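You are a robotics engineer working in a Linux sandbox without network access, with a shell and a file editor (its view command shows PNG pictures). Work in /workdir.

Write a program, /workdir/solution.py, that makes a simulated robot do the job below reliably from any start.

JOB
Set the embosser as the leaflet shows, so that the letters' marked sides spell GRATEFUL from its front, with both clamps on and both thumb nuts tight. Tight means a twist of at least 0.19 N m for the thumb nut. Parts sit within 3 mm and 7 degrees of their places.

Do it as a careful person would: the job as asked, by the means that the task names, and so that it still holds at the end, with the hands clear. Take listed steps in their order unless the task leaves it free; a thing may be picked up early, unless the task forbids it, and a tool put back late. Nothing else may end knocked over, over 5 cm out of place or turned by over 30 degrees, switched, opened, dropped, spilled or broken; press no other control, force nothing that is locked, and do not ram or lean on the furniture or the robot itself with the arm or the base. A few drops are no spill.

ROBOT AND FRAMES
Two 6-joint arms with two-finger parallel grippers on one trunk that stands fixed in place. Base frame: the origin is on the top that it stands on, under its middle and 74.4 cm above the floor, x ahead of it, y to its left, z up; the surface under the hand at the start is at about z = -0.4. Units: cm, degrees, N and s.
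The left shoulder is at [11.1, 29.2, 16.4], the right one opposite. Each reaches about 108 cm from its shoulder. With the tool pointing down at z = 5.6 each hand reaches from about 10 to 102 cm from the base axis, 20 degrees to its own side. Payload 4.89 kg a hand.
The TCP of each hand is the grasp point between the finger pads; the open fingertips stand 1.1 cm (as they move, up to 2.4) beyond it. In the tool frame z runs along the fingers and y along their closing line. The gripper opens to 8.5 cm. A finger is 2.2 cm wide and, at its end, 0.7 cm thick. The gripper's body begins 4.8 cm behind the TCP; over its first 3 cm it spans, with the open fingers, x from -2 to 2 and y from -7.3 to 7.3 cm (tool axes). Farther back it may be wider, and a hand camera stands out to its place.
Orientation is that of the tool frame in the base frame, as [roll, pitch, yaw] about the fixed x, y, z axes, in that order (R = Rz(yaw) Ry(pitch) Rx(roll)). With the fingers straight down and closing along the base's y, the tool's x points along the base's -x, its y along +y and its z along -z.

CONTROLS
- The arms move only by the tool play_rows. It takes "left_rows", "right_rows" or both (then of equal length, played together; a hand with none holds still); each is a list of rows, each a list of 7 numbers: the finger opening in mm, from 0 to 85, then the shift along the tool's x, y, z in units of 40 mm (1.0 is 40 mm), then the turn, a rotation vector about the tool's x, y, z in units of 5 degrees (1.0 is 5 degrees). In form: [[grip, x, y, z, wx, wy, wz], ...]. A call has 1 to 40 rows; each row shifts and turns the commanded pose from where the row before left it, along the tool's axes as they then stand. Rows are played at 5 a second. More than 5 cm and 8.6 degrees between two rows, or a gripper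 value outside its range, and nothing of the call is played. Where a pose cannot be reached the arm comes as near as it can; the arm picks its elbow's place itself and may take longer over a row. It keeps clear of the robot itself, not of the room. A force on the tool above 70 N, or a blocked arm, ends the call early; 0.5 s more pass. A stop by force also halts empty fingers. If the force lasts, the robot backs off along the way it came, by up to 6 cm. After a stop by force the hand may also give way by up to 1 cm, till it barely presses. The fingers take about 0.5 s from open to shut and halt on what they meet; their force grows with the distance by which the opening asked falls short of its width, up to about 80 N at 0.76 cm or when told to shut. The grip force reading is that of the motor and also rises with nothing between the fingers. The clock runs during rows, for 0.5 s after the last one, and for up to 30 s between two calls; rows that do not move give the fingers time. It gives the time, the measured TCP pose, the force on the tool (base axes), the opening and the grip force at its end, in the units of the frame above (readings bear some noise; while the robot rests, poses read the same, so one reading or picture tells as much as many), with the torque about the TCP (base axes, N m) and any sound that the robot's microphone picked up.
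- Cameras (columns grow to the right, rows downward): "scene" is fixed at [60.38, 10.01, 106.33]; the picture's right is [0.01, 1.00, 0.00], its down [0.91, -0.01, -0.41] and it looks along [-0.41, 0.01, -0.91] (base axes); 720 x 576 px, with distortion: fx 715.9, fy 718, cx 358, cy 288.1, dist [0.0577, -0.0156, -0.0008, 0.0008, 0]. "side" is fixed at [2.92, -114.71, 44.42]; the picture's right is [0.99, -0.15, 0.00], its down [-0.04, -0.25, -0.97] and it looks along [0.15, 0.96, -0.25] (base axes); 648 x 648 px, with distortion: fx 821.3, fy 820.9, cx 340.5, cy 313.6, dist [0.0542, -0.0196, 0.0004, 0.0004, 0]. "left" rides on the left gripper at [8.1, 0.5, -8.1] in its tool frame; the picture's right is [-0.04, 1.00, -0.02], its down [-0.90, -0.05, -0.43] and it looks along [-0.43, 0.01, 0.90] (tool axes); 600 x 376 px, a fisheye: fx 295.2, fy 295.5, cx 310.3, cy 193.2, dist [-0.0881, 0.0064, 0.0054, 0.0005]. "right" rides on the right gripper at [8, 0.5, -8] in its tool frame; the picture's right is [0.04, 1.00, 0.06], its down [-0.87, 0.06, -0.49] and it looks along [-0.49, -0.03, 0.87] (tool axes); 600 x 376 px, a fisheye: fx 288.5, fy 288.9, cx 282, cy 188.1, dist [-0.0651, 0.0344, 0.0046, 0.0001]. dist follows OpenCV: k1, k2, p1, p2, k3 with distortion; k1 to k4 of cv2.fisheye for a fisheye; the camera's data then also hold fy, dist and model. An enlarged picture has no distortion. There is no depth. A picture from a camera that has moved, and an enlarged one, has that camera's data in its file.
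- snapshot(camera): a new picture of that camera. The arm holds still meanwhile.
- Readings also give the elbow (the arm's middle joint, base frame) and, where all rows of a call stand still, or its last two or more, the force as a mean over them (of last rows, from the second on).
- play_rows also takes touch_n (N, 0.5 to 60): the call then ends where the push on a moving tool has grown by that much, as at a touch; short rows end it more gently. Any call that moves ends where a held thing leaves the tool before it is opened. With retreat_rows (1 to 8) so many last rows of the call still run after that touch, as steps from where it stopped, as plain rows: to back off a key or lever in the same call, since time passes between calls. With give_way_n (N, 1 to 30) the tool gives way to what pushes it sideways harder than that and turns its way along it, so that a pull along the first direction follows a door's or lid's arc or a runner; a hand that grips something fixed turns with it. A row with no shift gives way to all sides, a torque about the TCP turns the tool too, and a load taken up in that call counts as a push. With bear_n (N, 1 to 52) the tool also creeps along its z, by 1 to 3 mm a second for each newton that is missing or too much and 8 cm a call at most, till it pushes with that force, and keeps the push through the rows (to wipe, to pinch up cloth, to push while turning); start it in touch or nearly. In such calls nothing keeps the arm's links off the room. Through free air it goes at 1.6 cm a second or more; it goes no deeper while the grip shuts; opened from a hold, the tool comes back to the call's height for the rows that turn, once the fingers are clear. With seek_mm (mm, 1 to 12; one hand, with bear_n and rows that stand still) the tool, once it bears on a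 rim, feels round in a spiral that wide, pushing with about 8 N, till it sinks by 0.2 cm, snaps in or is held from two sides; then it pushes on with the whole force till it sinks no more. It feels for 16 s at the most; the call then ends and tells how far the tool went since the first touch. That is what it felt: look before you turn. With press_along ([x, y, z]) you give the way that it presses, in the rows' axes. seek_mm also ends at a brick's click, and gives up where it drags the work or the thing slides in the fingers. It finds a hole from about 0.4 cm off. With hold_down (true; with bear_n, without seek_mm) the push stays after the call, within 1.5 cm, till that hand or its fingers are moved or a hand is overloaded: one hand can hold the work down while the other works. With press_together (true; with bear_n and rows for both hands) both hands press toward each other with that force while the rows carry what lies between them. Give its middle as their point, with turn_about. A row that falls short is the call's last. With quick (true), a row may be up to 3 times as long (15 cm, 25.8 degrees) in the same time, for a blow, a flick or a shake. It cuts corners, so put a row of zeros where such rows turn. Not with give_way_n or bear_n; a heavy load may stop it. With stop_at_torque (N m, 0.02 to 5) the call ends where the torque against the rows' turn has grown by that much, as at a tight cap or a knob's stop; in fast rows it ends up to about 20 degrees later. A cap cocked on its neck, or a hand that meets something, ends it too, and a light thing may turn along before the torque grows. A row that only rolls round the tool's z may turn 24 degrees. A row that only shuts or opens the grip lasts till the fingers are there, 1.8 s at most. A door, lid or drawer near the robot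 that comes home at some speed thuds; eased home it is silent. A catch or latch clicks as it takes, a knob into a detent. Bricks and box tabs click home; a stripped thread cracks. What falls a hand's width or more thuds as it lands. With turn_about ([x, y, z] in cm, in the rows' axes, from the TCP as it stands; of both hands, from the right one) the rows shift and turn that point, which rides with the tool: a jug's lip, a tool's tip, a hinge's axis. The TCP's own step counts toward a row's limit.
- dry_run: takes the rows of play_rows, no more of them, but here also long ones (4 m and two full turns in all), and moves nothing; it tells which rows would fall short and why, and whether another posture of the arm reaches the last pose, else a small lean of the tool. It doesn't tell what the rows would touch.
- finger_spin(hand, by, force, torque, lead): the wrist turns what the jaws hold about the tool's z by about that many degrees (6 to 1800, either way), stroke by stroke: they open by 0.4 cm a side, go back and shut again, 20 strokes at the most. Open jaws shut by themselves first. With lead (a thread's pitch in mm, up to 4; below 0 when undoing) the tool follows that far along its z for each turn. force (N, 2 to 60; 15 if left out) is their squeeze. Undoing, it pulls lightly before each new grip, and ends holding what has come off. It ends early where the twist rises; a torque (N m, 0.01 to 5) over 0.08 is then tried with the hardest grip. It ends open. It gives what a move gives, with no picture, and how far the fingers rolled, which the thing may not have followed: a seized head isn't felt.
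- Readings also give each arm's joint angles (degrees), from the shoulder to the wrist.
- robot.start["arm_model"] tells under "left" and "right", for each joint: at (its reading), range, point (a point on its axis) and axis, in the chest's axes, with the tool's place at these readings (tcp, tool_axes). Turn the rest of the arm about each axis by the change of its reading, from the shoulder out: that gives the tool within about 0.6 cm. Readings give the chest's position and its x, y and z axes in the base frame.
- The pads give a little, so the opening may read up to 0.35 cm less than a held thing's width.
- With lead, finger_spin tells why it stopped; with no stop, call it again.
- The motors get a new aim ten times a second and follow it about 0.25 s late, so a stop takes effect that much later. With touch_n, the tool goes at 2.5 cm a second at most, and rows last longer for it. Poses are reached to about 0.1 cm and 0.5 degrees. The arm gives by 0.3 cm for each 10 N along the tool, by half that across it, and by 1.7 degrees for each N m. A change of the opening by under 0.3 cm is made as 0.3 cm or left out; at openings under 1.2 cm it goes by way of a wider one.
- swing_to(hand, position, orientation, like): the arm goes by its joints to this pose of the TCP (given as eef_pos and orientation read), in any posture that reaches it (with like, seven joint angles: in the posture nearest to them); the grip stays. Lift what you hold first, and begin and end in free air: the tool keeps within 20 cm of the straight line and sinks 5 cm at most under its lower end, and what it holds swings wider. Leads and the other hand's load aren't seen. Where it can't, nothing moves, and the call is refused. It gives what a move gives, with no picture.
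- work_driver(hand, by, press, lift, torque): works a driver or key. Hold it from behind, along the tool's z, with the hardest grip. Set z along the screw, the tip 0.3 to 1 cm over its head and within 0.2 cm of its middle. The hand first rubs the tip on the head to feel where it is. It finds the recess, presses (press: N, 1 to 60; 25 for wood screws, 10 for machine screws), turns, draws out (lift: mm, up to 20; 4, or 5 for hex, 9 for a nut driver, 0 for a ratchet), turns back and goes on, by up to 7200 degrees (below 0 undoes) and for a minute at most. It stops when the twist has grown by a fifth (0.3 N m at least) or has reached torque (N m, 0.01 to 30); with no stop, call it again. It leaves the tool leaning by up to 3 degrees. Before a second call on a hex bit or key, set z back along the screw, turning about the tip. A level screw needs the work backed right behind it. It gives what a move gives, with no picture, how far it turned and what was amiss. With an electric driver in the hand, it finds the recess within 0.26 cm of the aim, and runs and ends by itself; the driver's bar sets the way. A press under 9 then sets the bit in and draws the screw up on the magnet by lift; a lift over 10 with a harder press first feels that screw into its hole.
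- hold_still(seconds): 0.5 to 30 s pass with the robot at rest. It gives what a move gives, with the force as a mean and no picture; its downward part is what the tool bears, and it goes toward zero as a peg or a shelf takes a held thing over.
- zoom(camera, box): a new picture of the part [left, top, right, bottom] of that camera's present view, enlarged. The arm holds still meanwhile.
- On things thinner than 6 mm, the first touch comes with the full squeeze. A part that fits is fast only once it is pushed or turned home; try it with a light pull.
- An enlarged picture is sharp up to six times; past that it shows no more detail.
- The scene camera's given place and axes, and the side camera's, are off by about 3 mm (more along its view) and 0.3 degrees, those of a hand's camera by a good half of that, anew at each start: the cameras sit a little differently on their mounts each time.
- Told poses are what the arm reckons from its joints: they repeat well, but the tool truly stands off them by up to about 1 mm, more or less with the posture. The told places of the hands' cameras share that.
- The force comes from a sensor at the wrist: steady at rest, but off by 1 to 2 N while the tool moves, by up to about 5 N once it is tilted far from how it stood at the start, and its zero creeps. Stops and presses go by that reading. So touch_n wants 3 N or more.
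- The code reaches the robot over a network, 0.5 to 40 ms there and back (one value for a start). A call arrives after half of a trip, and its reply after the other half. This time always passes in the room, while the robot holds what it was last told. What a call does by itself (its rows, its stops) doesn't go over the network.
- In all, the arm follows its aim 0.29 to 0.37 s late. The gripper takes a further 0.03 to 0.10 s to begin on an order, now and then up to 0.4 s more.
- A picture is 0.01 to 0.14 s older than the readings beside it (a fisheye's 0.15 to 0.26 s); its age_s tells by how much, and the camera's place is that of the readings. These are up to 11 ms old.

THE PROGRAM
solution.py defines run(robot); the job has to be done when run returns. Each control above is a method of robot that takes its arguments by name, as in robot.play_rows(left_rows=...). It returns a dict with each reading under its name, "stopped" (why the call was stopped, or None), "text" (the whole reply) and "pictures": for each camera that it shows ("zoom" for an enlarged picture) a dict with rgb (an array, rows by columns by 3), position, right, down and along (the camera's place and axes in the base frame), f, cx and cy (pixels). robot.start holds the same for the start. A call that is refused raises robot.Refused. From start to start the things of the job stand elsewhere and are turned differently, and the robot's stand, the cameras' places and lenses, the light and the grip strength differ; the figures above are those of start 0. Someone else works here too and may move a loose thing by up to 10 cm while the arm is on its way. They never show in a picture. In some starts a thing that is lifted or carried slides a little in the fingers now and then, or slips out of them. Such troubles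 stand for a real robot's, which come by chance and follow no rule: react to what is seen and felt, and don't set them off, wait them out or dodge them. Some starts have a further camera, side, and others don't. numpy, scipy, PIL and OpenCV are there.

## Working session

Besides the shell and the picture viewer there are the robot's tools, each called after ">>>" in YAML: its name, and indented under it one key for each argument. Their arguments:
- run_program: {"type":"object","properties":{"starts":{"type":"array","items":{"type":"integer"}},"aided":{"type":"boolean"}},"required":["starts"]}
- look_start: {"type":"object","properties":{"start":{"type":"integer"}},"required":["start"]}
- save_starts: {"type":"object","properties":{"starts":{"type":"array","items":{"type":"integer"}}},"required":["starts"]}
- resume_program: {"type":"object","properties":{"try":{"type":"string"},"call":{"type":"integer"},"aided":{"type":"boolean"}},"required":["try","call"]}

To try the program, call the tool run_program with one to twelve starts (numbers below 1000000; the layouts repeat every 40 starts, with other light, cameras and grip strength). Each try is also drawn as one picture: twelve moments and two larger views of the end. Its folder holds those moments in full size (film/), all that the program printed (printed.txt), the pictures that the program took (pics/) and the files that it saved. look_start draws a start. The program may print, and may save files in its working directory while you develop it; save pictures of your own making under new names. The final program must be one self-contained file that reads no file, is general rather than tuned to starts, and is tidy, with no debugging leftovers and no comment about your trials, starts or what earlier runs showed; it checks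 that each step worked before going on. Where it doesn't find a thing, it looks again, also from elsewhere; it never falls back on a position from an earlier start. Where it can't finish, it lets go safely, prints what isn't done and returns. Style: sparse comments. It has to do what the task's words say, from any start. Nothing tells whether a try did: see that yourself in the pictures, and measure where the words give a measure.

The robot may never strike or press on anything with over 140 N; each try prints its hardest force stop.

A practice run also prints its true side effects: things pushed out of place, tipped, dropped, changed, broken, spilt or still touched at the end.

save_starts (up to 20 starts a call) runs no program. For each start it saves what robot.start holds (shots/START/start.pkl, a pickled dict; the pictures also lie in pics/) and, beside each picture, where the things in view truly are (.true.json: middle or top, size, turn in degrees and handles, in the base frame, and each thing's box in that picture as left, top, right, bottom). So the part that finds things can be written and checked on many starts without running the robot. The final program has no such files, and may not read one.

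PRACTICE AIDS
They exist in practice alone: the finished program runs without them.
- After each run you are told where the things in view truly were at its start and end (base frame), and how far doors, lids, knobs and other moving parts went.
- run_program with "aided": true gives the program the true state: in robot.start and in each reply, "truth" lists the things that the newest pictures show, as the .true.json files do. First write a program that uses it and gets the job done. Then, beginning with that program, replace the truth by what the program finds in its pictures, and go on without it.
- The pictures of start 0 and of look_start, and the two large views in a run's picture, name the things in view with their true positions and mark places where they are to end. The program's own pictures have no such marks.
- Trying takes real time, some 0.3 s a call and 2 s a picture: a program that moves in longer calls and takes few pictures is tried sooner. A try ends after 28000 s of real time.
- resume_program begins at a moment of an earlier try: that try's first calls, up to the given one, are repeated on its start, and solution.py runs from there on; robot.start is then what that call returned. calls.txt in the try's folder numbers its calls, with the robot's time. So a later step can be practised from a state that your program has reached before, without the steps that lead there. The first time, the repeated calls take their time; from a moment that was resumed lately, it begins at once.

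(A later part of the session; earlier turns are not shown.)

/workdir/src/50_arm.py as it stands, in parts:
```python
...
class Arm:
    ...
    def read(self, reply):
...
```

>>> run_program:
  starts: [38,44,41,53,7,3]
  aided: true

```text
start 38: the program ran to its end; ended at 577 s after 391 calls; force stops 0; side effects: none; picture: runs/036_start38/film.png
truly, at the start (base frame, cm): letter g stamp middle [33.8, 64.5, 1.7], turned 76.0 degrees; letter r stamp middle [32.6, 70.9, 1.7], turned -62.0 degrees; letter a stamp middle [28.4, 64.4, 1.7], turned 99.0 degrees; letter t stamp middle [13.3, 23.2, 1.7], turned -165.0 degrees; letter e stamp middle [35.4, 75.5, 1.7], turned 176.0 degrees; letter f stamp middle [38.6, 64.4, 1.7], turned -176.0 degrees; letter u stamp middle [31.1, 75.4, 1.7], turned 66.0 degrees; letter l stamp middle [27.7, 75.0, 1.7], turned -69.0 degrees; end clamp middle [17.8, 20.8, 1.5], turned 144.0 degrees; end clamp middle [23.1, 19.2, 1.5], turned 78.0 degrees; thumb nut middle [17.3, 28.8, 1.0], turned -174.0 degrees; thumb nut middle [11.4, 18.5, 1.0], turned -155.0 degrees; leather bracelet middle [17.4, 109.5, 3.9], turned -99.0 degrees; bead jar middle [64.8, -3.8, 5.0], turned -39.0 degrees; cap nut middle [30.6, 107.8, 0.6], turned -75.0 degrees; leather bracelet middle [18.1, 114.2, 3.9], turned -99.0 degrees
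truly, at the end (base frame, cm): letter g stamp middle [33.8, 64.5, 1.7], turned 76.0 degrees; letter r stamp middle [32.6, 70.9, 1.7], turned -62.0 degrees; letter a stamp middle [28.4, 64.4, 1.7], turned 99.0 degrees; letter t stamp middle [13.3, 23.2, 1.7], turned -165.0 degrees; letter e stamp middle [35.4, 75.5, 1.7], turned 176.0 degrees; letter f stamp middle [38.6, 64.4, 1.7], turned -176.0 degrees; letter u stamp middle [31.1, 75.4, 1.7], turned 66.0 degrees; letter l stamp middle [27.7, 75.0, 1.7], turned -69.0 degrees; end clamp middle [17.8, 20.8, 1.5], turned 144.0 degrees; end clamp middle [39.3, 50.5, 2.6], turned -99.0 degrees; thumb nut middle [17.3, 28.8, 1.0], turned -174.0 degrees; thumb nut middle [39.5, 52.0, 3.1], turned -88.0 degrees
                                                                                                                                                                                                                                                                                                                                                                                                                                                                                                                                                                                                                                                                                                                                                                                                                                                                                                                                                                                                                                                                                                                                                                                                                                                                                                                                                                                                                                                                                                                                                                                                                                                                                             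                                                                                                                                                                                                                                                                                                                                                                                                                                                                                                                                                                                                                                                                                                                                                                                                                                                                          MISSING [] troubles 0 cpu 14

start 44: the program ran to its end; ended at 552 s after 342 calls; force stops 0; side effects: none; picture: runs/036_start44/film.png
truly, at the start (base frame, cm): letter g stamp middle [39.3, 13.8, 1.1], turned 93.0 degrees; letter r stamp middle [41.1, 18.6, 1.1], turned 29.0 degrees; letter a stamp middle [36.0, 12.8, 1.1], turned -78.0 degrees; letter t stamp middle [26.7, -41.0, 1.1], turned -172.0 degrees; letter e stamp middle [45.0, 25.4, 1.1], turned -18.0 degrees; letter f stamp middle [44.8, 14.0, 1.1], turned 103.0 degrees; letter u stamp middle [40.0, 24.6, 1.1], turned -18.0 degrees; letter l stamp middle [37.1, 25.6, 1.1], turned -100.0 degrees; end clamp middle [32.7, -40.2, 0.9], turned 136.0 degrees; end clamp middle [39.2, -42.5, 0.9], turned -129.0 degrees; thumb nut middle [28.8, -35.9, 0.4], turned 122.0 degrees; thumb nut middle [27.0, -48.0, 0.4], turned 163.0 degrees; leaflet middle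 [59.5, -10.5, 11.7], turned -95.0 degrees; pen pot middle [57.3, 21.4, 4.2], turned -170.0 degrees; letter p stamp middle [45.4, 19.4, 1.1], turned -91.0 degrees; type tray middle [40.7, 19.6, -0.2], turned -91.0 degrees
truly, at the end (base frame, cm): letter g stamp middle [39.3, 13.8, 1.1], turned 93.0 degrees; letter r stamp middle [41.1, 18.6, 1.1], turned 29.0 degrees; letter a stamp middle [36.0, 12.8, 1.1], turned -78.0 degrees; letter t stamp middle [26.7, -41.0, 1.1], turned -172.0 degrees; letter e stamp middle [45.0, 25.4, 1.1], turned -18.0 degrees; letter f stamp middle [44.8, 14.0, 1.1], turned 103.0 degrees; letter u stamp middle [40.0, 24.6, 1.1], turned -18.0 degrees; letter l stamp middle [37.1, 25.6, 1.1], turned -100.0 degrees; end clamp middle [32.7, -40.2, 0.9], turned 136.0 degrees; end clamp middle [32.1, -4.9, 2.1], turned -99.0 degrees; thumb nut middle [32.3, -3.4, 2.5], turned 15.0 degrees; thumb nut middle [27.0, -48.0, 0.4], turned 163.0 degrees
                                                                                                                                                                                                                                                                                                                                                                                                                                                                                                                                                                                                                                                                                                                                                                                                                                                                                                                                                                                                                                                                                                                                                                                                                                                                                                                                                                                                                                                             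                                                                                                                                                                                                                                                                                                                                                                                                                                                                                                                                                                                                                                                                                                                                                                                                                                                                                                                                                                                                                                                                                                          MISSING [] troubles 0 cpu 14

start 41: the program ran to its end; ended at 548 s after 332 calls; force stops 0; side effects: none; picture: runs/036_start41/film.png
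truly, at the start (base frame, cm): letter g stamp middle [38.2, 27.9, 1.0], turned 13.0 degrees; letter r stamp middle [38.7, 34.3, 1.0], turned 5.0 degrees; letter a stamp middle [31.6, 29.1, 1.0], turned 156.0 degrees; letter t stamp middle [13.6, -19.0, 1.0], turned -156.0 degrees; letter e stamp middle [43.7, 38.9, 1.0], turned 17.0 degrees; letter f stamp middle [43.2, 27.9, 1.0], turned 37.0 degrees; letter u stamp middle [39.8, 40.3, 1.0], turned 106.0 degrees; letter l stamp middle [34.3, 38.5, 1.0], turned 89.0 degrees; end clamp middle [18.9, -19.8, 0.7], turned -141.0 degrees; end clamp middle [24.8, -21.5, 0.7], turned 85.0 degrees; thumb nut middle [15.5, -14.2, 0.2], turned 32.0 degrees; thumb nut middle [13.5, -24.5, 0.2], turned -50.0 degrees; leaflet middle [58.1, -5.2, 13.3], turned -94.0 degrees; pen pot middle [51.6, 52.5, 4.1], turned -142.0 degrees; letter p stamp middle [43.3, 32.8, 1.0], turned -99.0 degrees; type tray middle [38.2, 33.6, -0.3], turned -99.0 degrees
truly, at the end (base frame, cm): letter g stamp middle [38.2, 27.9, 1.0], turned 13.0 degrees; letter r stamp middle [38.7, 34.3, 1.0], turned 5.0 degrees; letter a stamp middle [31.6, 29.1, 1.0], turned 156.0 degrees; letter t stamp middle [13.6, -19.0, 1.0], turned -156.0 degrees; letter e stamp middle [43.7, 38.9, 1.0], turned 17.0 degrees; letter f stamp middle [43.2, 27.9, 1.0], turned 37.0 degrees; letter u stamp middle [39.8, 40.3, 1.0], turned 106.0 degrees; letter l stamp middle [34.3, 38.5, 1.0], turned 89.0 degrees; end clamp middle [18.9, -19.8, 0.7], turned -141.0 degrees; end clamp middle [34.2, 12.5, 2.0], turned -99.0 degrees; thumb nut middle [15.5, -14.2, 0.2], turned 32.0 degrees; thumb nut middle [34.4, 14.0, 2.5], turned -63.0 degrees
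                                                                                                                                                                                                                                                                                                                                                                                                                                                                                                                                                                                                                                                                                                                                                                                                                                                                                                                                                                                                                                                                                                                                                                                                                                                                                                                                                                                                                                                                                                                                                                                                                                                                                                                                                                                                                                                                                                                                                                                                                                                                                                                                                                                                                                                                                                                                                                                                                                                                                                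                                                                       MISSING [] troubles 0 cpu 17

start 53: the program ran to its end; ended at 460 s after 271 calls; force stops 0; side effects: none; picture: runs/036_start53/film.png
truly, at the start (base frame, cm): letter g stamp middle [37.9, 18.5, 1.1], turned -104.0 degrees; letter r stamp middle [39.0, 24.4, 1.1], turned -15.0 degrees; letter a stamp middle [34.3, 19.8, 1.1], turned 28.0 degrees; letter t stamp middle [33.6, -31.1, 1.2], turned 96.0 degrees; letter e stamp middle [45.4, 28.6, 1.1], turned -117.0 degrees; letter f stamp middle [42.8, 17.9, 1.1], turned -67.0 degrees; letter u stamp middle [39.1, 29.2, 1.1], turned 161.0 degrees; letter l stamp middle [35.0, 28.0, 1.1], turned -56.0 degrees; end clamp middle [38.3, -28.9, 0.9], turned -16.0 degrees; end clamp middle [44.4, -29.9, 0.9], turned 104.0 degrees; thumb nut middle [33.4, -24.4, 0.5], turned -80.0 degrees; thumb nut middle [33.7, -36.4, 0.5], turned -49.0 degrees; leaflet middle [61.5, -1.9, 11.8], turned -88.0 degrees; letter p stamp middle [44.4, 22.9, 1.1], turned -96.0 degrees; type tray middle [39.6, 23.4, -0.1], turned -96.0 degrees; letter k stamp middle [34.7, 24.0, 1.1], turned -96.0 degrees
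truly, at the end (base frame, cm): letter g stamp middle [37.9, 18.5, 1.1], turned -104.0 degrees; letter r stamp middle [39.0, 24.4, 1.1], turned -15.0 degrees; letter a stamp middle [34.3, 19.8, 1.1], turned 28.0 degrees; letter t stamp middle [33.6, -31.0, 1.2], turned 96.0 degrees; letter e stamp middle [45.4, 28.6, 1.1], turned -117.0 degrees; letter f stamp middle [42.8, 17.9, 1.1], turned -67.0 degrees; letter u stamp middle [39.1, 29.2, 1.1], turned 161.0 degrees; letter l stamp middle [35.0, 28.0, 1.1], turned -56.0 degrees; end clamp middle [32.1, 5.2, 2.1], turned -88.0 degrees; end clamp middle [44.4, -29.9, 0.9], turned 104.0 degrees; thumb nut middle [32.0, 6.7, 2.5], turned -39.0 degrees; thumb nut middle [33.7, -36.4, 0.5], turned -49.0 degrees
                                                                                                                                                                                                                                                                                                                                                                                                                                                                                                                                                                                                                                                                                                                                                                                                                                                                                                                                                                                                                                                                                                                                                                                                                                                                                                                                                                                                                                                                                                                                                                                                                                                                                            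                                                                                                                                                                                                                                                                                                                                                                                                                                                                                                                                                                                                                                                                                                                                                                                                                                                                           MISSING [] troubles 0 cpu 13

start 7: the program ran to its end; ended at 430 s after 267 calls; force stops 0; side effects: none; picture: runs/036_start7/film.png
truly, at the start (base frame, cm): letter g stamp middle [24.5, 29.9, 1.4], turned -84.0 degrees; letter r stamp middle [27.2, 33.2, 1.4], turned 38.0 degrees; letter a stamp middle [20.1, 33.4, 1.4], turned 157.0 degrees; letter t stamp middle [23.7, -27.4, 1.3], turned -53.0 degrees; letter e stamp middle [36.1, 34.7, 1.4], turned 41.0 degrees; letter f stamp middle [27.6, 27.6, 1.4], turned -89.0 degrees; letter u stamp middle [31.9, 36.3, 1.4], turned 17.0 degrees; letter l stamp middle [27.7, 41.2, 1.4], turned -3.0 degrees; end clamp middle [28.4, -24.9, 1.1], turned 103.0 degrees; end clamp middle [33.3, -24.9, 1.1], turned 104.0 degrees; thumb nut middle [23.1, -19.2, 0.6], turned 142.0 degrees; thumb nut middle [22.8, -32.1, 0.6], turned -165.0 degrees; leaflet middle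 [58.1, -3.5, 12.6], turned -86.0 degrees; bead jar middle [64.0, -37.2, 4.6], turned 150.0 degrees; letter p stamp middle [31.8, 30.5, 1.3], turned -135.0 degrees; clamp tray middle [28.5, -25.8, 0.0], turned -88.0 degrees
truly, at the end (base frame, cm): letter g stamp middle [24.5, 29.9, 1.4], turned -84.0 degrees; letter r stamp middle [27.2, 33.2, 1.4], turned 38.0 degrees; letter a stamp middle [20.1, 33.4, 1.4], turned 157.0 degrees; letter t stamp middle [23.7, -27.4, 1.3], turned -53.0 degrees; letter e stamp middle [36.1, 34.7, 1.4], turned 41.0 degrees; letter f stamp middle [27.6, 27.6, 1.4], turned -89.0 degrees; letter u stamp middle [31.9, 36.3, 1.4], turned 17.0 degrees; letter l stamp middle [27.7, 41.2, 1.4], turned -3.0 degrees; end clamp middle [28.4, -24.9, 1.1], turned 103.0 degrees; end clamp middle [34.0, 13.1, 2.4], turned -89.0 degrees; thumb nut middle [34.0, 14.5, 2.9], turned 93.0 degrees; thumb nut middle [22.8, -32.1, 0.6], turned -165.0 degrees
                                                                                                                                                                                                                                                                                                                                                                                                                                                                                                                                                                                                                                                                                                                                                                                                                                                                                                                                                                                                                                                                                                                                                                                                                                                                                                                                                                                                                                                              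                                                                                                                                                                                                                                                                                                                                                                                                                                                                                                                                                                                                                                                                                                                                                                                                                                                                                                                                                                                                                                                                                                         MISSING [] troubles 0 cpu 15

start 3: the program ran to its end; ended at 630 s after 403 calls; force stops 0; side effects: none; picture: runs/036_start3/film.png
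truly, at the start (base frame, cm): letter g stamp middle [32.4, 23.3, 1.2], turned 68.0 degrees; letter r stamp middle [29.5, 29.0, 1.2], turned 125.0 degrees; letter a stamp middle [29.6, 21.0, 1.2], turned 68.0 degrees; letter t stamp middle [18.8, -29.8, 1.2], turned 14.0 degrees; letter e stamp middle [32.9, 34.9, 1.2], turned 1.0 degrees; letter f stamp middle [37.2, 24.9, 1.2], turned 120.0 degrees; letter u stamp middle [26.8, 33.5, 1.2], turned -40.0 degrees; letter l stamp middle [22.8, 30.6, 1.2], turned 98.0 degrees; end clamp middle [24.5, -29.0, 1.0], turned 106.0 degrees; end clamp middle [31.1, -29.7, 1.0], turned 143.0 degrees; thumb nut middle [19.5, -25.3, 0.5], turned 73.0 degrees; thumb nut middle [19.9, -36.0, 0.5], turned 74.0 degrees; bead jar middle [55.2, -36.3, 4.4], turned -42.0 degrees; leaflet middle [58.4, 2.3, 13.0], turned -108.0 degrees; bead jar middle [44.5, 38.0, 4.4], turned -174.0 degrees; letter p stamp middle [34.7, 30.4, 1.1], turned -59.0 degrees
truly, at the end (base frame, cm): letter g stamp middle [32.4, 23.3, 1.2], turned 68.0 degrees; letter r stamp middle [29.5, 29.0, 1.2], turned 125.0 degrees; letter a stamp middle [29.6, 21.0, 1.2], turned 68.0 degrees; letter t stamp middle [18.8, -29.8, 1.2], turned 14.0 degrees; letter e stamp middle [32.9, 34.9, 1.2], turned 1.0 degrees; letter f stamp middle [37.2, 24.9, 1.2], turned 120.0 degrees; letter u stamp middle [26.8, 33.5, 1.2], turned -40.0 degrees; letter l stamp middle [22.8, 30.6, 1.2], turned 98.0 degrees; end clamp middle [24.5, -29.0, 1.0], turned 106.0 degrees; end clamp middle [33.9, 5.7, 2.1], turned -101.0 degrees; thumb nut middle [34.2, 7.0, 2.5], turned -144.0 degrees; thumb nut middle [19.9, -36.0, 0.5], turned 74.0 degrees
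                                                                                                                                                                                                                                                                                                                                                                                                                                                                                                                                                                                                                                                                                                                                                                                                                                                                                                                                                                                                                                                                                                                                                                                                                                                                                                                                                                                                                                                                                                                                                                                                                                                                                                                                                                                                                                                                                                                                                                                                                                                                                                                                                                                                                                                                                                                                                                                                                                                                                                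                                                                       MISSING [] troubles 0 cpu 16
```

```bash
cd /workdir; for d in runs/036_*; do echo == $d; grep -A1 TURN $d/printed.txt | sed 's/\]/]\n/g' | cut -c1-400; done
```

```text
== runs/036_start3
TURN left thumb nut left 11 0.0
  drift [0.02, -0.02, -0.08, 0.0, 0.0, -0.24]
 0.616
== runs/036_start38
TURN left thumb nut left 11 0.0
  drift [-0.02, -0.0, -0.03, 0.0, 0.0, 0.04]
 0.676
== runs/036_start41
TURN left thumb nut left 11 0.0
  drift [0.0, 0.04, -0.02, 0.0, 0.0, 0.08]
 0.627
== runs/036_start44
TURN left thumb nut left 11 0.0
  drift [-0.01, 0.05, 0.03, 0.0, 0.0, -0.15]
 0.688
== runs/036_start53
TURN left thumb nut right 11 0.0
  drift [0.1, -0.02, -0.09, 0.0, 0.0, -0.11]
 0.717
== runs/036_start7
TURN left thumb nut right 11 0.0
  drift [-0.03, 0.08, -0.14, 0.0, 0.0, -0.32]
 0.732
```

```bash
cd /workdir && for d in runs/036_*; do echo == $d; grep -A2 TURN $d/printed.txt | tail -1 | sed 's/\]/]\n/g' | cut -c1-400; done
```

```text
== runs/036_start3
................................[seat 62d y-138]
resync [0.04, 0.0, 0.04]
 [0.1, -0.2, -0.44]

== runs/036_start38
........resync [0.01, 0.0, 0.05]
 [0.3, -0.2, -0.0]

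== runs/036_start41
..............................[seat 19d y-43]
resync [-0.03, -0.01, -0.03]
 [-0.2, 0.1, -0.43]

== runs/036_start44
...resync [-0.03, 0.05, -0.08]
 [-0.0, -0.3, -0.22]

== runs/036_start53
....resync [-0.03, 0.01, 0.02]
 [0.0, -0.3, 0.21]

== runs/036_start7
.resync [-0.02, -0.01, -0.0]
 [-0.3, 0.2, -0.08]
```

```bash
cd /workdir && cat > dev/nuts.py <<'EOF'
import sys, glob, re
for d in sorted(glob.glob('/workdir/runs/' + sys.argv[1])):
    s = open(d + '/printed.txt').read()
    s = re.sub(r'resync [^\n]*\n', '', s)
    print('==', d.split('/')[-1])
    for l in s.split('\n'):
        if '[seat' in l:
            l = re.sub(r'\.{4,}', lambda m: '.x%d' % len(m.group()), l)
            if len(sys.argv) > 2: l = re.sub(r'(?<=\])[^\[]*?((?: \S+){0,4})(?=\[)', r'\1', l); print(l)
            else: print(l.replace(']', ']\n'))
EOF
python3 dev/nuts.py '036_*'
```

```text
== 036_start3
.x32[seat 62d y-138]
 0.22y-138 0.30y-140 0.35y-142 0.28y-142 0.19y-142 0.12y-142 0.05y-142 -0.11y-142 0.16y-142 0.31y-142 0.24y-142 0.22y-142 0.17y-142 0.12y-142 0.00y-142 -0.04y-142 0.19y-142 0.31y-142 0.29y-143 0.20y-143[0.31/0.46 80d 34N y-143]
 -0.11y-143 0.19y-143 0.38y-143 0.26y-143 0.19y-143 0.18y-143 0.03y-143 0.03y-143 0.13y-143 0.27y-143 0.27y-143 0.22y-143 0.18y-143 0.16y-143 0.07y-143 -0.01y-143 0.18y-143 0.37y-143 0.26y-143 0.20y-143[0.28/0.34 80d 34N y-143]
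 -0.06y-143 0.18y-143 0.24y-143 0.18y-143 0.23y-144 0.12y-144 0.12y-144 0.04y-144 0.05y-144 0.18y-144 0.31y-144 0.23y-144[0.24/0.24 48d 33N y-144]
 y-144
== 036_start38
.x23[seat 68d y-84]
 0.08y-84 0.00y-84 0.25y-84 0.33y-85 0.28y-86 0.22y-86 0.16y-86 0.11y-86 0.08y-86 0.04y-86 0.19y-86 0.29y-86 0.27y-86 0.08y-86 0.15y-86 0.10y-86 -0.08y-86 0.12y-86 0.32y-86 0.20y-87[0.29/0.46 80d 30N y-87]
 0.07y-87 0.00y-87 0.16y-87 0.29y-87 0.28y-87 0.17y-87 0.12y-87 0.11y-87 0.07y-87 0.00y-87 0.20y-87 0.32y-87 0.14y-87 0.01y-87 0.18y-87 0.03y-87 -0.02y-87 0.10y-87 0.22y-87 0.22y-87[0.25/0.34 80d 30N y-87]
 0.03y-87 0.03y-87 0.10y-87 0.24y-87 0.29y-88 0.21y-88[0.25/0.22 24d 29N y-88]
 y-88
== 036_start41
.x30[seat 19d y-43]
 0.30y-47 0.16y-50 0.35y-54 0.28y-57 0.69y-60 0.89y-63[0.62/0.46 24d 74N y-63]
 y-63
== 036_start44
.x27[seat 80d y26]
 0.21y23 0.21y20 0.18y20 0.05y20 0.02y20 0.06y20 0.31y20 0.39y18 0.23y17 0.18y17 0.26y17 0.22y16 0.10y16 0.03y16 0.23y16 0.35y16 0.37y16 0.16y16 0.24y16 0.16y16[0.32/0.46 80d 34N y16]
 0.45y16 0.29y16 0.21y16 0.17y16 0.16y16 0.01y15 -0.03y15 0.28y15 0.41y15 0.31y15 0.29y15[0.34/0.34 44d 34N y15]
 y15
== 036_start53
.x26[seat 23d y-18]
 -0.01y-21 -0.02y-25 0.30y-28 0.49y-31 0.37y-34 0.45y-37 0.62y-39[0.48/0.46 28d 92N y-39]
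 y-39
== 036_start7
.x23[seat 1d y111]
 -0.01y107 0.05y105 0.17y102 0.36y100 0.48y98 0.44y95 0.60y93[0.51/0.46 28d 52N y93]
 y93
```

```bash
cd /workdir && ./build.sh && sed -n 60,110p src/10_geom.py; cat src/20_view.py src/30_shape.py; sed -n 41,200p src/40_models.py
```

```text
1995 solution.py
def invert(pose):
    return frame(pose[:3, :3].T, -pose[:3, :3].T @ pose[:3, 3])


def apply(pose, points):
    return np.asarray(points, float) @ pose[:3, :3].T + pose[:3, 3]


def turn_of(pose):
    return Rotation.from_matrix(pose[:3, :3]).as_rotvec(degrees=True)


def lean_of(tool):
    return np.degrees(np.arccos(np.clip(-tool[2, 2], -1, 1)))


def level_gap(a, b):
    return float(np.hypot(a[0] - b[0], a[1] - b[1]))


def pose_error(a, b):
    """The shift and turn from one pose to another; five degrees count as a centimetre."""
    change = invert(a) @ b
    return np.r_[change[:3, 3], turn_of(change) / 5]


def pose_gap(a, b):
    return np.linalg.norm(pose_error(a, b))


def nearest_on(poses, pose):
    """The pose on the line through the poses that is nearest to the given one."""
    options = [poses[0]]
    for a, b in zip(poses, poses[1:]):
        leg = pose_error(a, b)
        part = leg * np.clip(pose_error(a, pose) @ leg / (leg @ leg + 1e-12), 0, 1)
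        options.append(a @ shift(*part[:3]) @ turn(*5 * part[3:]))
    return min(options, key=lambda option: pose_gap(option, pose))


def pointing_down(position, yaw, lean=0.0):
    """Tool pose with the camera toward yaw; a positive lean tips the wrist away from that side."""
    return shift(*position) @ turn(z=yaw) @ turn(x=180) @ turn(y=lean)


# ---------------------------------------------------------------- pictures

class View:
    """A picture with its camera; `fix` corrects the told camera pose."""

    def __init__(self, picture, fix=np.eye(4)):
        self.data = picture
        self.rgb = np.ascontiguousarray(picture["rgb"], np.uint8)
        axes = np.stack([picture[k] for k in ("right", "down", "along")], 1)
        self.pose = frame(Rotation.from_matrix(axes).as_matrix(), picture["position"]) @ fix
        self.focal = picture["f"]
        self.size = np.array(self.rgb.shape[1::-1])
        self.smoothed = {}

    @property
    def eye(self):
        return self.pose[:3, 3]

    def project(self, points, pose=None):
        local = apply(invert(self.pose if pose is None else pose), points)
        x, y, z = local[..., 0], local[..., 1], local[..., 2]
        k = self.data.get("dist")
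        if self.data.get("model") == "fisheye":
            r = np.hypot(x, y) + 1e-9
            t = np.arctan2(r, z)
            gain = t * np.polyval([k[3], k[2], k[1], k[0], 1.0], np.minimum(t * t, 1.5)) / r
            a, b = x * gain, y * gain
        else:
            a, b = x / np.maximum(z, 0.01), y / np.maximum(z, 0.01)
            if k is not None:
                r2 = np.minimum(a * a + b * b, 1.0)
                gain = np.polyval([k[4], k[1], k[0], 1.0], r2)
                a, b = (a * gain + 2 * k[2] * a * b + k[3] * (r2 + 2 * a * a),
                        b * gain + 2 * k[3] * a * b + k[2] * (r2 + 2 * b * b))
        return np.stack([self.focal * a + self.data["cx"],
                         self.data.get("fy", self.focal) * b + self.data["cy"]], -1)

    def inside(self, pixels, margin=0.0):
        return np.all((pixels >= margin) & (pixels <= self.size - 1 - margin), -1)

    def pixels_per_cm(self, point):
        return self.focal / max(apply(invert(self.pose), point)[2], 1.0)

    def tone(self, blur):
        """Smoothed log intensities, in which edges count alike on dark and on bright things."""
        blur = round(2 * blur) / 2
        if blur not in self.smoothed:
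            soft = cv2.GaussianBlur(self.rgb.astype(np.float32), (0, 0), blur)
            self.smoothed[blur] = np.log(soft + 25.0)
        return self.smoothed[blur]

    def colours(self, points):
        """The colours seen at a grid of points, and which of the points are in the picture."""
        pixels = self.project(points)
        return sample(self.rgb, pixels).astype(np.float32), self.inside(pixels)


def sample(image, pixels):
    pixels = np.clip(pixels, -1e4, 1e4).astype(np.float32)
    return cv2.remap(image, pixels[..., 0], pixels[..., 1], cv2.INTER_LINEAR,
                     borderMode=cv2.BORDER_REPLICATE)


def level_grid(centre, half_x, half_y, step):
    """Points of a level plane; the first index runs along x, the second along y."""
    nx, ny = int(round(half_x / step)), int(round(half_y / step))
    x, y = np.meshgrid(np.arange(-nx, nx + 1) * step, np.arange(-ny, ny + 1) * step, indexing="ij")
    return np.stack([x, y, np.zeros_like(x)], -1) + np.asarray(centre, float)


# ---------------------------------------------------------------- shapes and edge fitting

def corners(box):
    return np.array(list(itertools.product(*np.transpose(box))))


def outline(points):
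    return [(points[i - 1], points[i]) for i in range(len(points))]


def line_points(a, b, spacing):
    count = max(int(round(np.linalg.norm(b - a) / spacing)), 1)
    return a + np.outer((np.arange(count) + 0.75) / (count + 0.5), b - a), np.tile(unit(b - a), (count, 1))


class Shape:
    """Boxes (low, high), upright cylinders (x, y, radius, z0, z1), and rings, lines and relief on their faces."""

    def __init__(self, scale, boxes=(), cylinders=(), rings=(), lines=(), fillers=(), relief=()):
        boxes, fillers, lines, relief = (scale * np.reshape(pairs, (-1, 2, 3))
                                         for pairs in (boxes, fillers, lines, relief))
        self.relief = relief
        self.boxes = np.concatenate([boxes, fillers])
        self.cylinders = scale * np.reshape(cylinders, (-1, 5))
        self.rings = list(scale * np.reshape(rings, (-1, 4)))
        self.rings += [(x, y, r, z) for x, y, r, *ends in self.cylinders for z in ends]
        self.lines = list(lines)
        for box in boxes:
            self.lines += [corners(box)[[i, i | bit]] for i in range(8) for bit in (1, 2, 4) if not i & bit]
        self.sampled = {}
        self.points = np.concatenate([self.creases(0.25)[0], relief[:, 0]])
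        self.low, self.high = self.points.min(0), self.points.max(0)
        self.middle = (self.low + self.high) / 2
        self.radius = np.linalg.norm(self.points - self.middle, axis=1).max()

    def creases(self, spacing):
        """Points on the fixed edges, with the edges' directions."""
        if spacing not in self.sampled:
            pieces = [line_points(a, b, spacing) for a, b in self.lines]
            for x, y, r, z in self.rings:
                angles = np.linspace(0, 360, max(int(2 * np.pi * r / spacing), 12), endpoint=False)
                spokes = np.array([toward(angle) for angle in angles])
                pieces.append(([x, y, z] + r * spokes, np.cross(UP, spokes)))
            self.sampled[spacing] = np.concatenate(pieces, 1)
        return self.sampled[spacing]

    def edges(self, eye, spacing):
        """The creases, the cylinders' outlines, and the relief's edges except where their flank shows."""
        pieces = [self.creases(spacing)]
        starts, ends = self.relief[:, 0], self.relief[:, 1]
        facing = (np.cross(unit(ends - starts), UP) * unit(eye - starts)).sum(1)
        pieces += [line_points(a, b, spacing) for a, b in self.relief[facing < 0.12]]
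        for x, y, r, z0, z1 in self.cylinders:
            spread = np.degrees(np.arccos(r / max(level_gap(eye, (x, y)), r)))
            for sign in (-1, 1):
                side = np.array([x, y, 0]) + r * toward(heading(eye - [x, y, 0]) + sign * spread)
                pieces.append(line_points(side + z0 * UP, side + z1 * UP, spacing))
        return np.concatenate(pieces, 1)

    def hides(self, points, eye, inset=0.01):
        """Which of the points lie behind the shape, seen from the eye."""
        ray = eye - points + 1e-9
        hidden = np.zeros(points.shape[:-1], bool)
        for low, high in self.boxes:
            a, b = (low + inset - points) / ray, (high - inset - points) / ray
            hidden |= np.maximum(np.minimum(a, b).max(-1), 0) < np.minimum(np.maximum(a, b).min(-1), 1)
        for x, y, r, z0, z1 in self.cylinders:
            away = points[..., :2] - [x, y]
            square = (ray[..., :2] ** 2).sum(-1)
            nearest = -(away * ray[..., :2]).sum(-1) / square
            chord = nearest ** 2 - ((away ** 2).sum(-1) - (r - inset) ** 2) / square
            half = np.sqrt(np.maximum(chord, 0))
            a, b = (z0 + inset - points[..., 2]) / ray[..., 2], (z1 - inset - points[..., 2]) / ray[..., 2]
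            enter = np.maximum(np.maximum(np.minimum(a, b), nearest - half), 0)
            hidden |= enter < np.minimum(np.maximum(a, b), nearest + half)
        return hidden


def screened(places, eye, screens):
    """Which of the places are hidden by one of the screens, given as (shape, pose)."""
    hidden = np.zeros(places.shape[:-1], bool)
    for shape, pose in screens:
        hidden |= shape.hides(apply(invert(pose), places), apply(invert(pose), eye))
    return hidden


def visible_edges(view, shape, pose, spacing, screens=()):
    """Edge points that show in the view: their places on the shape, their pixels and their normals."""
    eye = apply(invert(pose), view.eye)
    edges = shape.edges(eye, spacing)
    points, tangents = edges[:, view.inside(view.project(apply(pose, edges[0])), 4)]
    places = apply(pose, points)
    pixels = view.project(places)
    run = view.project(apply(pose, points + 0.01 * tangents)) - pixels
    keep = np.linalg.norm(run, axis=1) * np.linalg.norm(places - view.eye, axis=1) > 0.0025 * view.focal
    keep &= ~screened(places, view.eye, [(shape, pose), *screens])
    return points[keep], pixels[keep], unit(run[keep]) @ [[0, 1], [-1, 0]]


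def edge_offsets(view, pixels, normals, reach):
    """How far along each normal the picture's edge lies, in pixels, and how clear it is."""
    if not len(pixels):
        return np.zeros(0), np.zeros(0)
    step = max(0.5, reach / 16)
    steps = np.arange(-np.ceil(reach / step) - 2, np.ceil(reach / step) + 3) * step
    line = pixels[:, None] + steps[:, None] * normals[:, None]
    sideways = (normals @ [[0, -1], [1, 0]])[:, None]
    tone = view.tone(max(1.0, step))
    profile = np.mean([sample(tone, line + k * sideways) for k in (-4, -2, 0, 2, 4)], 0)
    slope = np.linalg.norm(profile[:, 2:] - profile[:, :-2], axis=2) / (2 * step) * max(1.0, step)
    before, here, after = slope[:, :-2], slope[:, 1:-1], slope[:, 2:]
    clear = here ** 2 / (here ** 2 + 0.03 ** 2) * ((here >= before) & (here > after))
    best = np.argmax(clear * here ** 0.25 * np.exp(-(steps[2:-2] / reach) ** 2), 1)
    at = np.arange(len(best)), best
    between = 0.5 * (before[at] - after[at]) / np.minimum(before[at] - 2 * here[at] + after[at], -1e-9)
    return steps[2:-2][best] + step * np.clip(between, -1, 1), clear[at]


def fit_edges(views, shape, start, pivot, spread, reaches, screens=()):
    """Moves a shape's edges onto those in the pictures.

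    The shape shifts and turns in the pivot's frame, by about as much as spread gives for each of the six
    ways; reaches tells how far edges are sought in each round. Returns the pose and the share of edge
    points that found their edge.
    """
    free = np.flatnonzero(spread)
    basis = np.diag(np.asarray(spread, float))[free]
    local = invert(pivot) @ start

    def pose_at(values):
        change = values @ basis
        return pivot @ shift(*change[:3]) @ turn(*change[3:]) @ local

    def misses(found, values):
        pose = pose_at(values)
        return np.concatenate([((view.project(apply(pose, points)) - seen) * normals).sum(1)
                               for view, points, normals, seen, _ in found])

    values, share = np.zeros(len(free)), 0.0
    for reach in reaches:
        pose, found = pose_at(values), []
        for view in views:
            points, pixels, normals = visible_edges(view, shape, pose, 0.08, screens)
            if len(points) > 20:
                span = max(reach * view.pixels_per_cm(apply(pose, points.mean(0))), 2.0)
                offsets, clear = edge_offsets(view, pixels, normals, span)
                found.append((view, points, normals / span, pixels + offsets[:, None] * normals, clear))
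        if not found:
            return pose, 0.0
        clear = np.concatenate([entry[-1] for entry in found])
        miss = misses(found, values)
        slopes = np.stack([(misses(found, values + nudge) - miss) / 1e-3 for nudge in 1e-3 * np.eye(len(free))], 1)
        change = np.zeros(len(free))
        for width in (0.8, 0.5, 0.35, 0.25, 0.25):
            weights = clear / (1 + ((miss + slopes @ change) / width) ** 2) ** 2 / width ** 2
            change = -np.linalg.solve((slopes.T * weights) @ slopes + 4 * np.eye(len(free)),
                                      (slopes.T * weights) @ miss + 4 * values)
        values = values + change
        share = float(np.mean(clear * np.exp(-((miss + slopes @ change) / 0.6) ** 4)))
    return pose_at(values), share


def best_fit(views, shape, start, pivot, changes, spread, screens=()):
    """The best of the fits that begin at these changes of the pose, given in the pivot's frame."""
    fits = [fit_edges(views, shape, pivot @ change @ invert(pivot) @ start, pivot @ shift(*change[:3, 3]),
                      spread, (0.2, 0.14, 0.1, 0.07, 0.05), screens) for change in changes]
    return fit_edges(views, shape, max(fits, key=lambda fit: fit[1])[0], pivot, spread, (0.05,), screens)


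def edge_field(view, centre, half, step):
    """The picture's edges on a level square, as vectors of twice their angle."""
    pixels = view.project(level_grid(centre, half, half, step / 2))
    tone = sample(view.tone(max(1.0, 0.3 * step * view.pixels_per_cm(centre))), pixels)
    slopes = [slope - cv2.GaussianBlur(slope, (0, 0), 4) for slope in np.gradient(tone, axis=(0, 1))]
    doubled = ((slopes[0] + 1j * slopes[1]) ** 2).sum(2) * view.inside(pixels, 2)
    doubled /= cv2.dilate(np.abs(doubled), np.ones((9, 9))) / 3 + np.abs(doubled) + 0.02 ** 2
    return cv2.GaussianBlur(np.dstack([doubled.real, doubled.imag]).astype(np.float32), (0, 0), 1.3)[::2, ::2]


def search(views, shape, poses, half, step, rises=(0.0,), count=1):
    """Slides the poses over a level square; gives the (score, pose) at which the edges match best."""
    centre = np.mean([apply(pose, shape.middle) for pose in poses], 0)
    span = int(half / step)
    arm = int(1.3 * shape.radius / step) + 1
    slack = int(np.abs(rises).max() / step) + 1
    fields = [edge_field(view, centre, (span + arm + slack) * step, step) for view in views]
    leans = [np.clip((centre - view.eye)[:2] / (view.eye - centre)[2], -1, 1) for view in views]
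    best = np.full((2 * span + 1, 2 * span + 1), -1.0, np.float32)
    chosen = np.zeros(best.shape, int)
    for index, pose in enumerate(poses):
        scores = np.zeros((len(rises), *best.shape), np.float32)
        for view, edges, lean in zip(views, fields, leans):
            eye = apply(invert(pose), view.eye)
            points, tangents = shape.edges(eye, max(1.5 * step, shape.radius / 40))
            shown = ~shape.hides(points, eye)
            rays = apply(pose, [points[shown], points[shown] + 0.01 * tangents[shown]]) - view.eye
            cast = (view.eye - centre + rays * (centre - view.eye)[2] / rays[..., 2:])[..., :2]
            run = (cast[1] - cast[0]) @ [1, 1j]
            doubled = -run ** 2 / (np.abs(run) + 1e-9) / np.abs(run).sum()
            stencil = np.zeros((2 * arm + 1, 2 * arm + 1, 2), np.float32)
            cells = np.clip(np.rint(cast[0] / step).astype(int) + arm, 0, 2 * arm)
            np.add.at(stencil, tuple(cells.T), np.stack([doubled.real, doubled.imag], 1))
            match = cv2.matchTemplate(edges, stencil, cv2.TM_CCORR) / len(views)
            for score, rise in zip(scores, rises):
                i, j = np.rint(slack + lean * rise / step).astype(int)
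                score += match[i:i + len(best), j:j + len(best)]
        for level, score in enumerate(scores):
            chosen[score > best] = index * len(rises) + level
            best = np.maximum(best, score)
    found = []
    for i, j in peaks(best, 1.2 / step, count):
        index, level = divmod(chosen[i, j], len(rises))
        found.append((float(best[i, j]), shift((i - span) * step, (j - span) * step, rises[level]) @ poses[index]))
    return found


def peaks(scores, gap, count):
    cells = np.argwhere(scores == ndimage.maximum_filter(scores, 2 * int(gap) + 1))
    return cells[np.argsort(-scores[tuple(cells.T)])[:count]]

def rectangle(half_x, half_y, z, y=0.0):
    return [(-half_x, y - half_y, z), (half_x, y - half_y, z), (half_x, y + half_y, z), (-half_x, y + half_y, z)]


def glyph_loops(letter):
    return [np.array([pair.split(",") for pair in loop.split()], float) / 100 for loop in GLYPHS[letter].split("/")]


@functools.cache
def rail_shape(scale):
    boxes = [((*-RAIL_HALF, -RAIL_HEIGHT), (*RAIL_HALF, -0.08))]
    lines = outline(rectangle(STRIPE_LENGTH / 2, 0.247, 0.02, STRIPE_Y))
    cylinders, rings, walls = [], [], []
    tab = 0.446 - RAIL_HEIGHT
    for side in (-1, 1):
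        section = [(1.722, 0), (1.722, WALL_HEIGHT), (1.055, WALL_HEIGHT), (0.936, 0.645), (0.936, 0)]
        ends = [[(x, side * y, z) for y, z in section] for x in (-12.11, 12.11)]
        lines += [*zip(*ends), *outline(ends[0]), *outline(ends[1])]
        walls += [np.sort([ends[0][0], ends[1][i]], 0) for i in (2, 3)]
        boxes.append(np.sort([(side * 12.5, -1.165, -RAIL_HEIGHT), (side * 14.7, 1.165, tab)], 0))
        cylinders += [(side * STUD_X, 0, 0.298, 0, STUD_HEIGHT - 0.135), (side * 13.68, 0, 0.456, tab, tab + 0.31)]
        rings.append((side * STUD_X, 0, 0.195, STUD_HEIGHT))
    return Shape(scale, boxes, cylinders, rings, lines, walls)


def part_shape(kind, scale):
    if kind == "clamp":
        half = HALF_DEPTH - 0.02
        return Shape(scale, [((-1.16, -half, 0), (BLOCK_START, half, TONGUE_HEIGHT + 0.02)),
                             ((BLOCK_START, -half, 0), (BLOCK_END - 0.04, half, BLOCK_HEIGHT))],
                     rings=[(0, 0, 0.355, z) for z in (0, TONGUE_HEIGHT)])
    if kind == "nut":
        return Shape(scale, cylinders=[(0, 0, NUT_RADIUS, 0.09, NUT_HEIGHT - 0.09)],
                     rings=[(0, 0, r, z) for r in (0.328, NUT_RADIUS - 0.09) for z in (0, NUT_HEIGHT)])
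    half = WIDTHS[kind] / 2
    relief = [line for loop in glyph_loops(kind) for line in outline([(x, y, FACE_HEIGHT) for x, y in loop])]
    return Shape(scale, [((-half, -HALF_DEPTH, 0), (half, HALF_DEPTH, LETTER_HEIGHT - 0.04))],
                 lines=outline(rectangle(half - 0.072, HALF_DEPTH - 0.072, LETTER_HEIGHT)), relief=relief)


def rests(kind):
    """The ways a part can lie, each with the number of quarter rolls that stand it up."""
    if kind == "nut":
        return [(turn(), 0), (turn(x=180), 0), (turn(x=90), 1)]
    sides = [(turn(), 0), (turn(x=90), 1), (turn(x=-90), 1), (turn(y=90), 1)]
    if kind == "clamp":
        return sides + [(turn(y=-18) @ turn(x=180), 2)]
    return sides + [(turn(y=-90), 1), (turn(x=180), 2)]


def resting(shape, rest, place, yaw):
    pose = turn(z=yaw) @ rest @ shift(*-shape.middle)
    return shift(*place) @ shift(z=-apply(pose, shape.points)[:, 2].min()) @ pose


def flipped_nut(pose, scale):
    return pose @ shift(z=NUT_HEIGHT * scale) @ turn(x=180)


def stripe_places(view, centre, half_x, half_y):
    """Where red bars as long as the rail's stripe lie, as (middle, direction), the reddest first."""
    grid = level_grid(centre, half_x, half_y, 0.15)
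    colours, shown = view.colours(grid)
    tone = np.log(cv2.GaussianBlur(colours, (0, 0), 1) + 25)
    ridge = cv2.morphologyEx(tone[..., 0] - tone[..., 1], cv2.MORPH_TOPHAT, np.ones((11, 11))) * shown
    bars = []
    for level in (0.2, 0.12):
        labels = ndimage.label(ridge > level, np.ones((3, 3)))[0]
        for label, window in enumerate(ndimage.find_objects(labels), 1):
            inside = labels[window] == label
            points = grid[window][inside]
            if len(points) > 100 and all(level_gap(points.mean(0), bar[1]) > 2 for bar in bars):
                spreads, axes = np.linalg.eigh(np.cov(points[:, :2].T))
                width, length = np.sqrt(12 * np.abs(spreads))
                if width < 1.4 and 0.75 < length / STRIPE_LENGTH < 1.2:
                    bars.append((np.percentile(ridge[window][inside], 80), points.mean(0), heading(axes[:, 1])))
    return [bar[1:] for bar in sorted(bars, key=lambda bar: -bar[0])]


def match_rail(view, middle, direction):
    """The rail round a red bar, as (score, pose, scale)."""
    matches = []
    for scale in np.arange(0.88, 1.15, 0.02):
        poses = [shift(*middle) @ turn(z=direction + flip + skew) @ shift(y=-scale * STRIPE_Y)
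                 for flip in (0, 180) for skew in (-1, 0, 1)]
        matches.append((*search([view], rail_shape(scale), poses, 1.2, 0.15)[0], scale))
    return max(matches, key=lambda match: match[0])


def measure_rail(views, pose, scale):
    """The rail's pose and scale, from close views of its left and right end and a rough guess."""
    shape, sights = rail_shape(scale), []
    for end, view in zip((-1, 1), views):
        guesses = [shift(z=z) @ pose @ turn(z=yaw) for z in np.arange(-2.0, 2.1, 0.4) for yaw in (-1, 0, 1)]
        _, rough = search([view], shape, guesses, 2.5, 0.1)[0]
        stud = shift(x=end * STUD_X * scale)
        seen, share = best_fit([view], shape, rough, rough @ stud, nudges(ys=(-0.1, 0, 0.1), zs=(-0.2, 0.2)),
                               [0.3, 0.3, 0.5, 0, 0, 1])
        note('view share', share, seen[:3, 3], heading(seen[:3, 0]))  #DEV
        if share < 0.45:
            raise Trouble("the hand's camera did not make out the embosser")
        sights.append((seen @ stud)[:3, 3] - view.eye)
    # A larger rail farther off looks the same in one view; the way between the two views settles its size.
    baseline = (views[1].eye - views[0].eye) @ pose[:3, 0]
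    growth = baseline / (2 * STUD_X * scale - (sights[1] - sights[0]) @ pose[:3, 0])
    left, right = (view.eye + growth * sight for view, sight in zip(views, sights))
    note('rail ends', left, right)  #DEV
    return shift(*(left + right) / 2) @ turn(z=heading(right - left)), growth * scale
```

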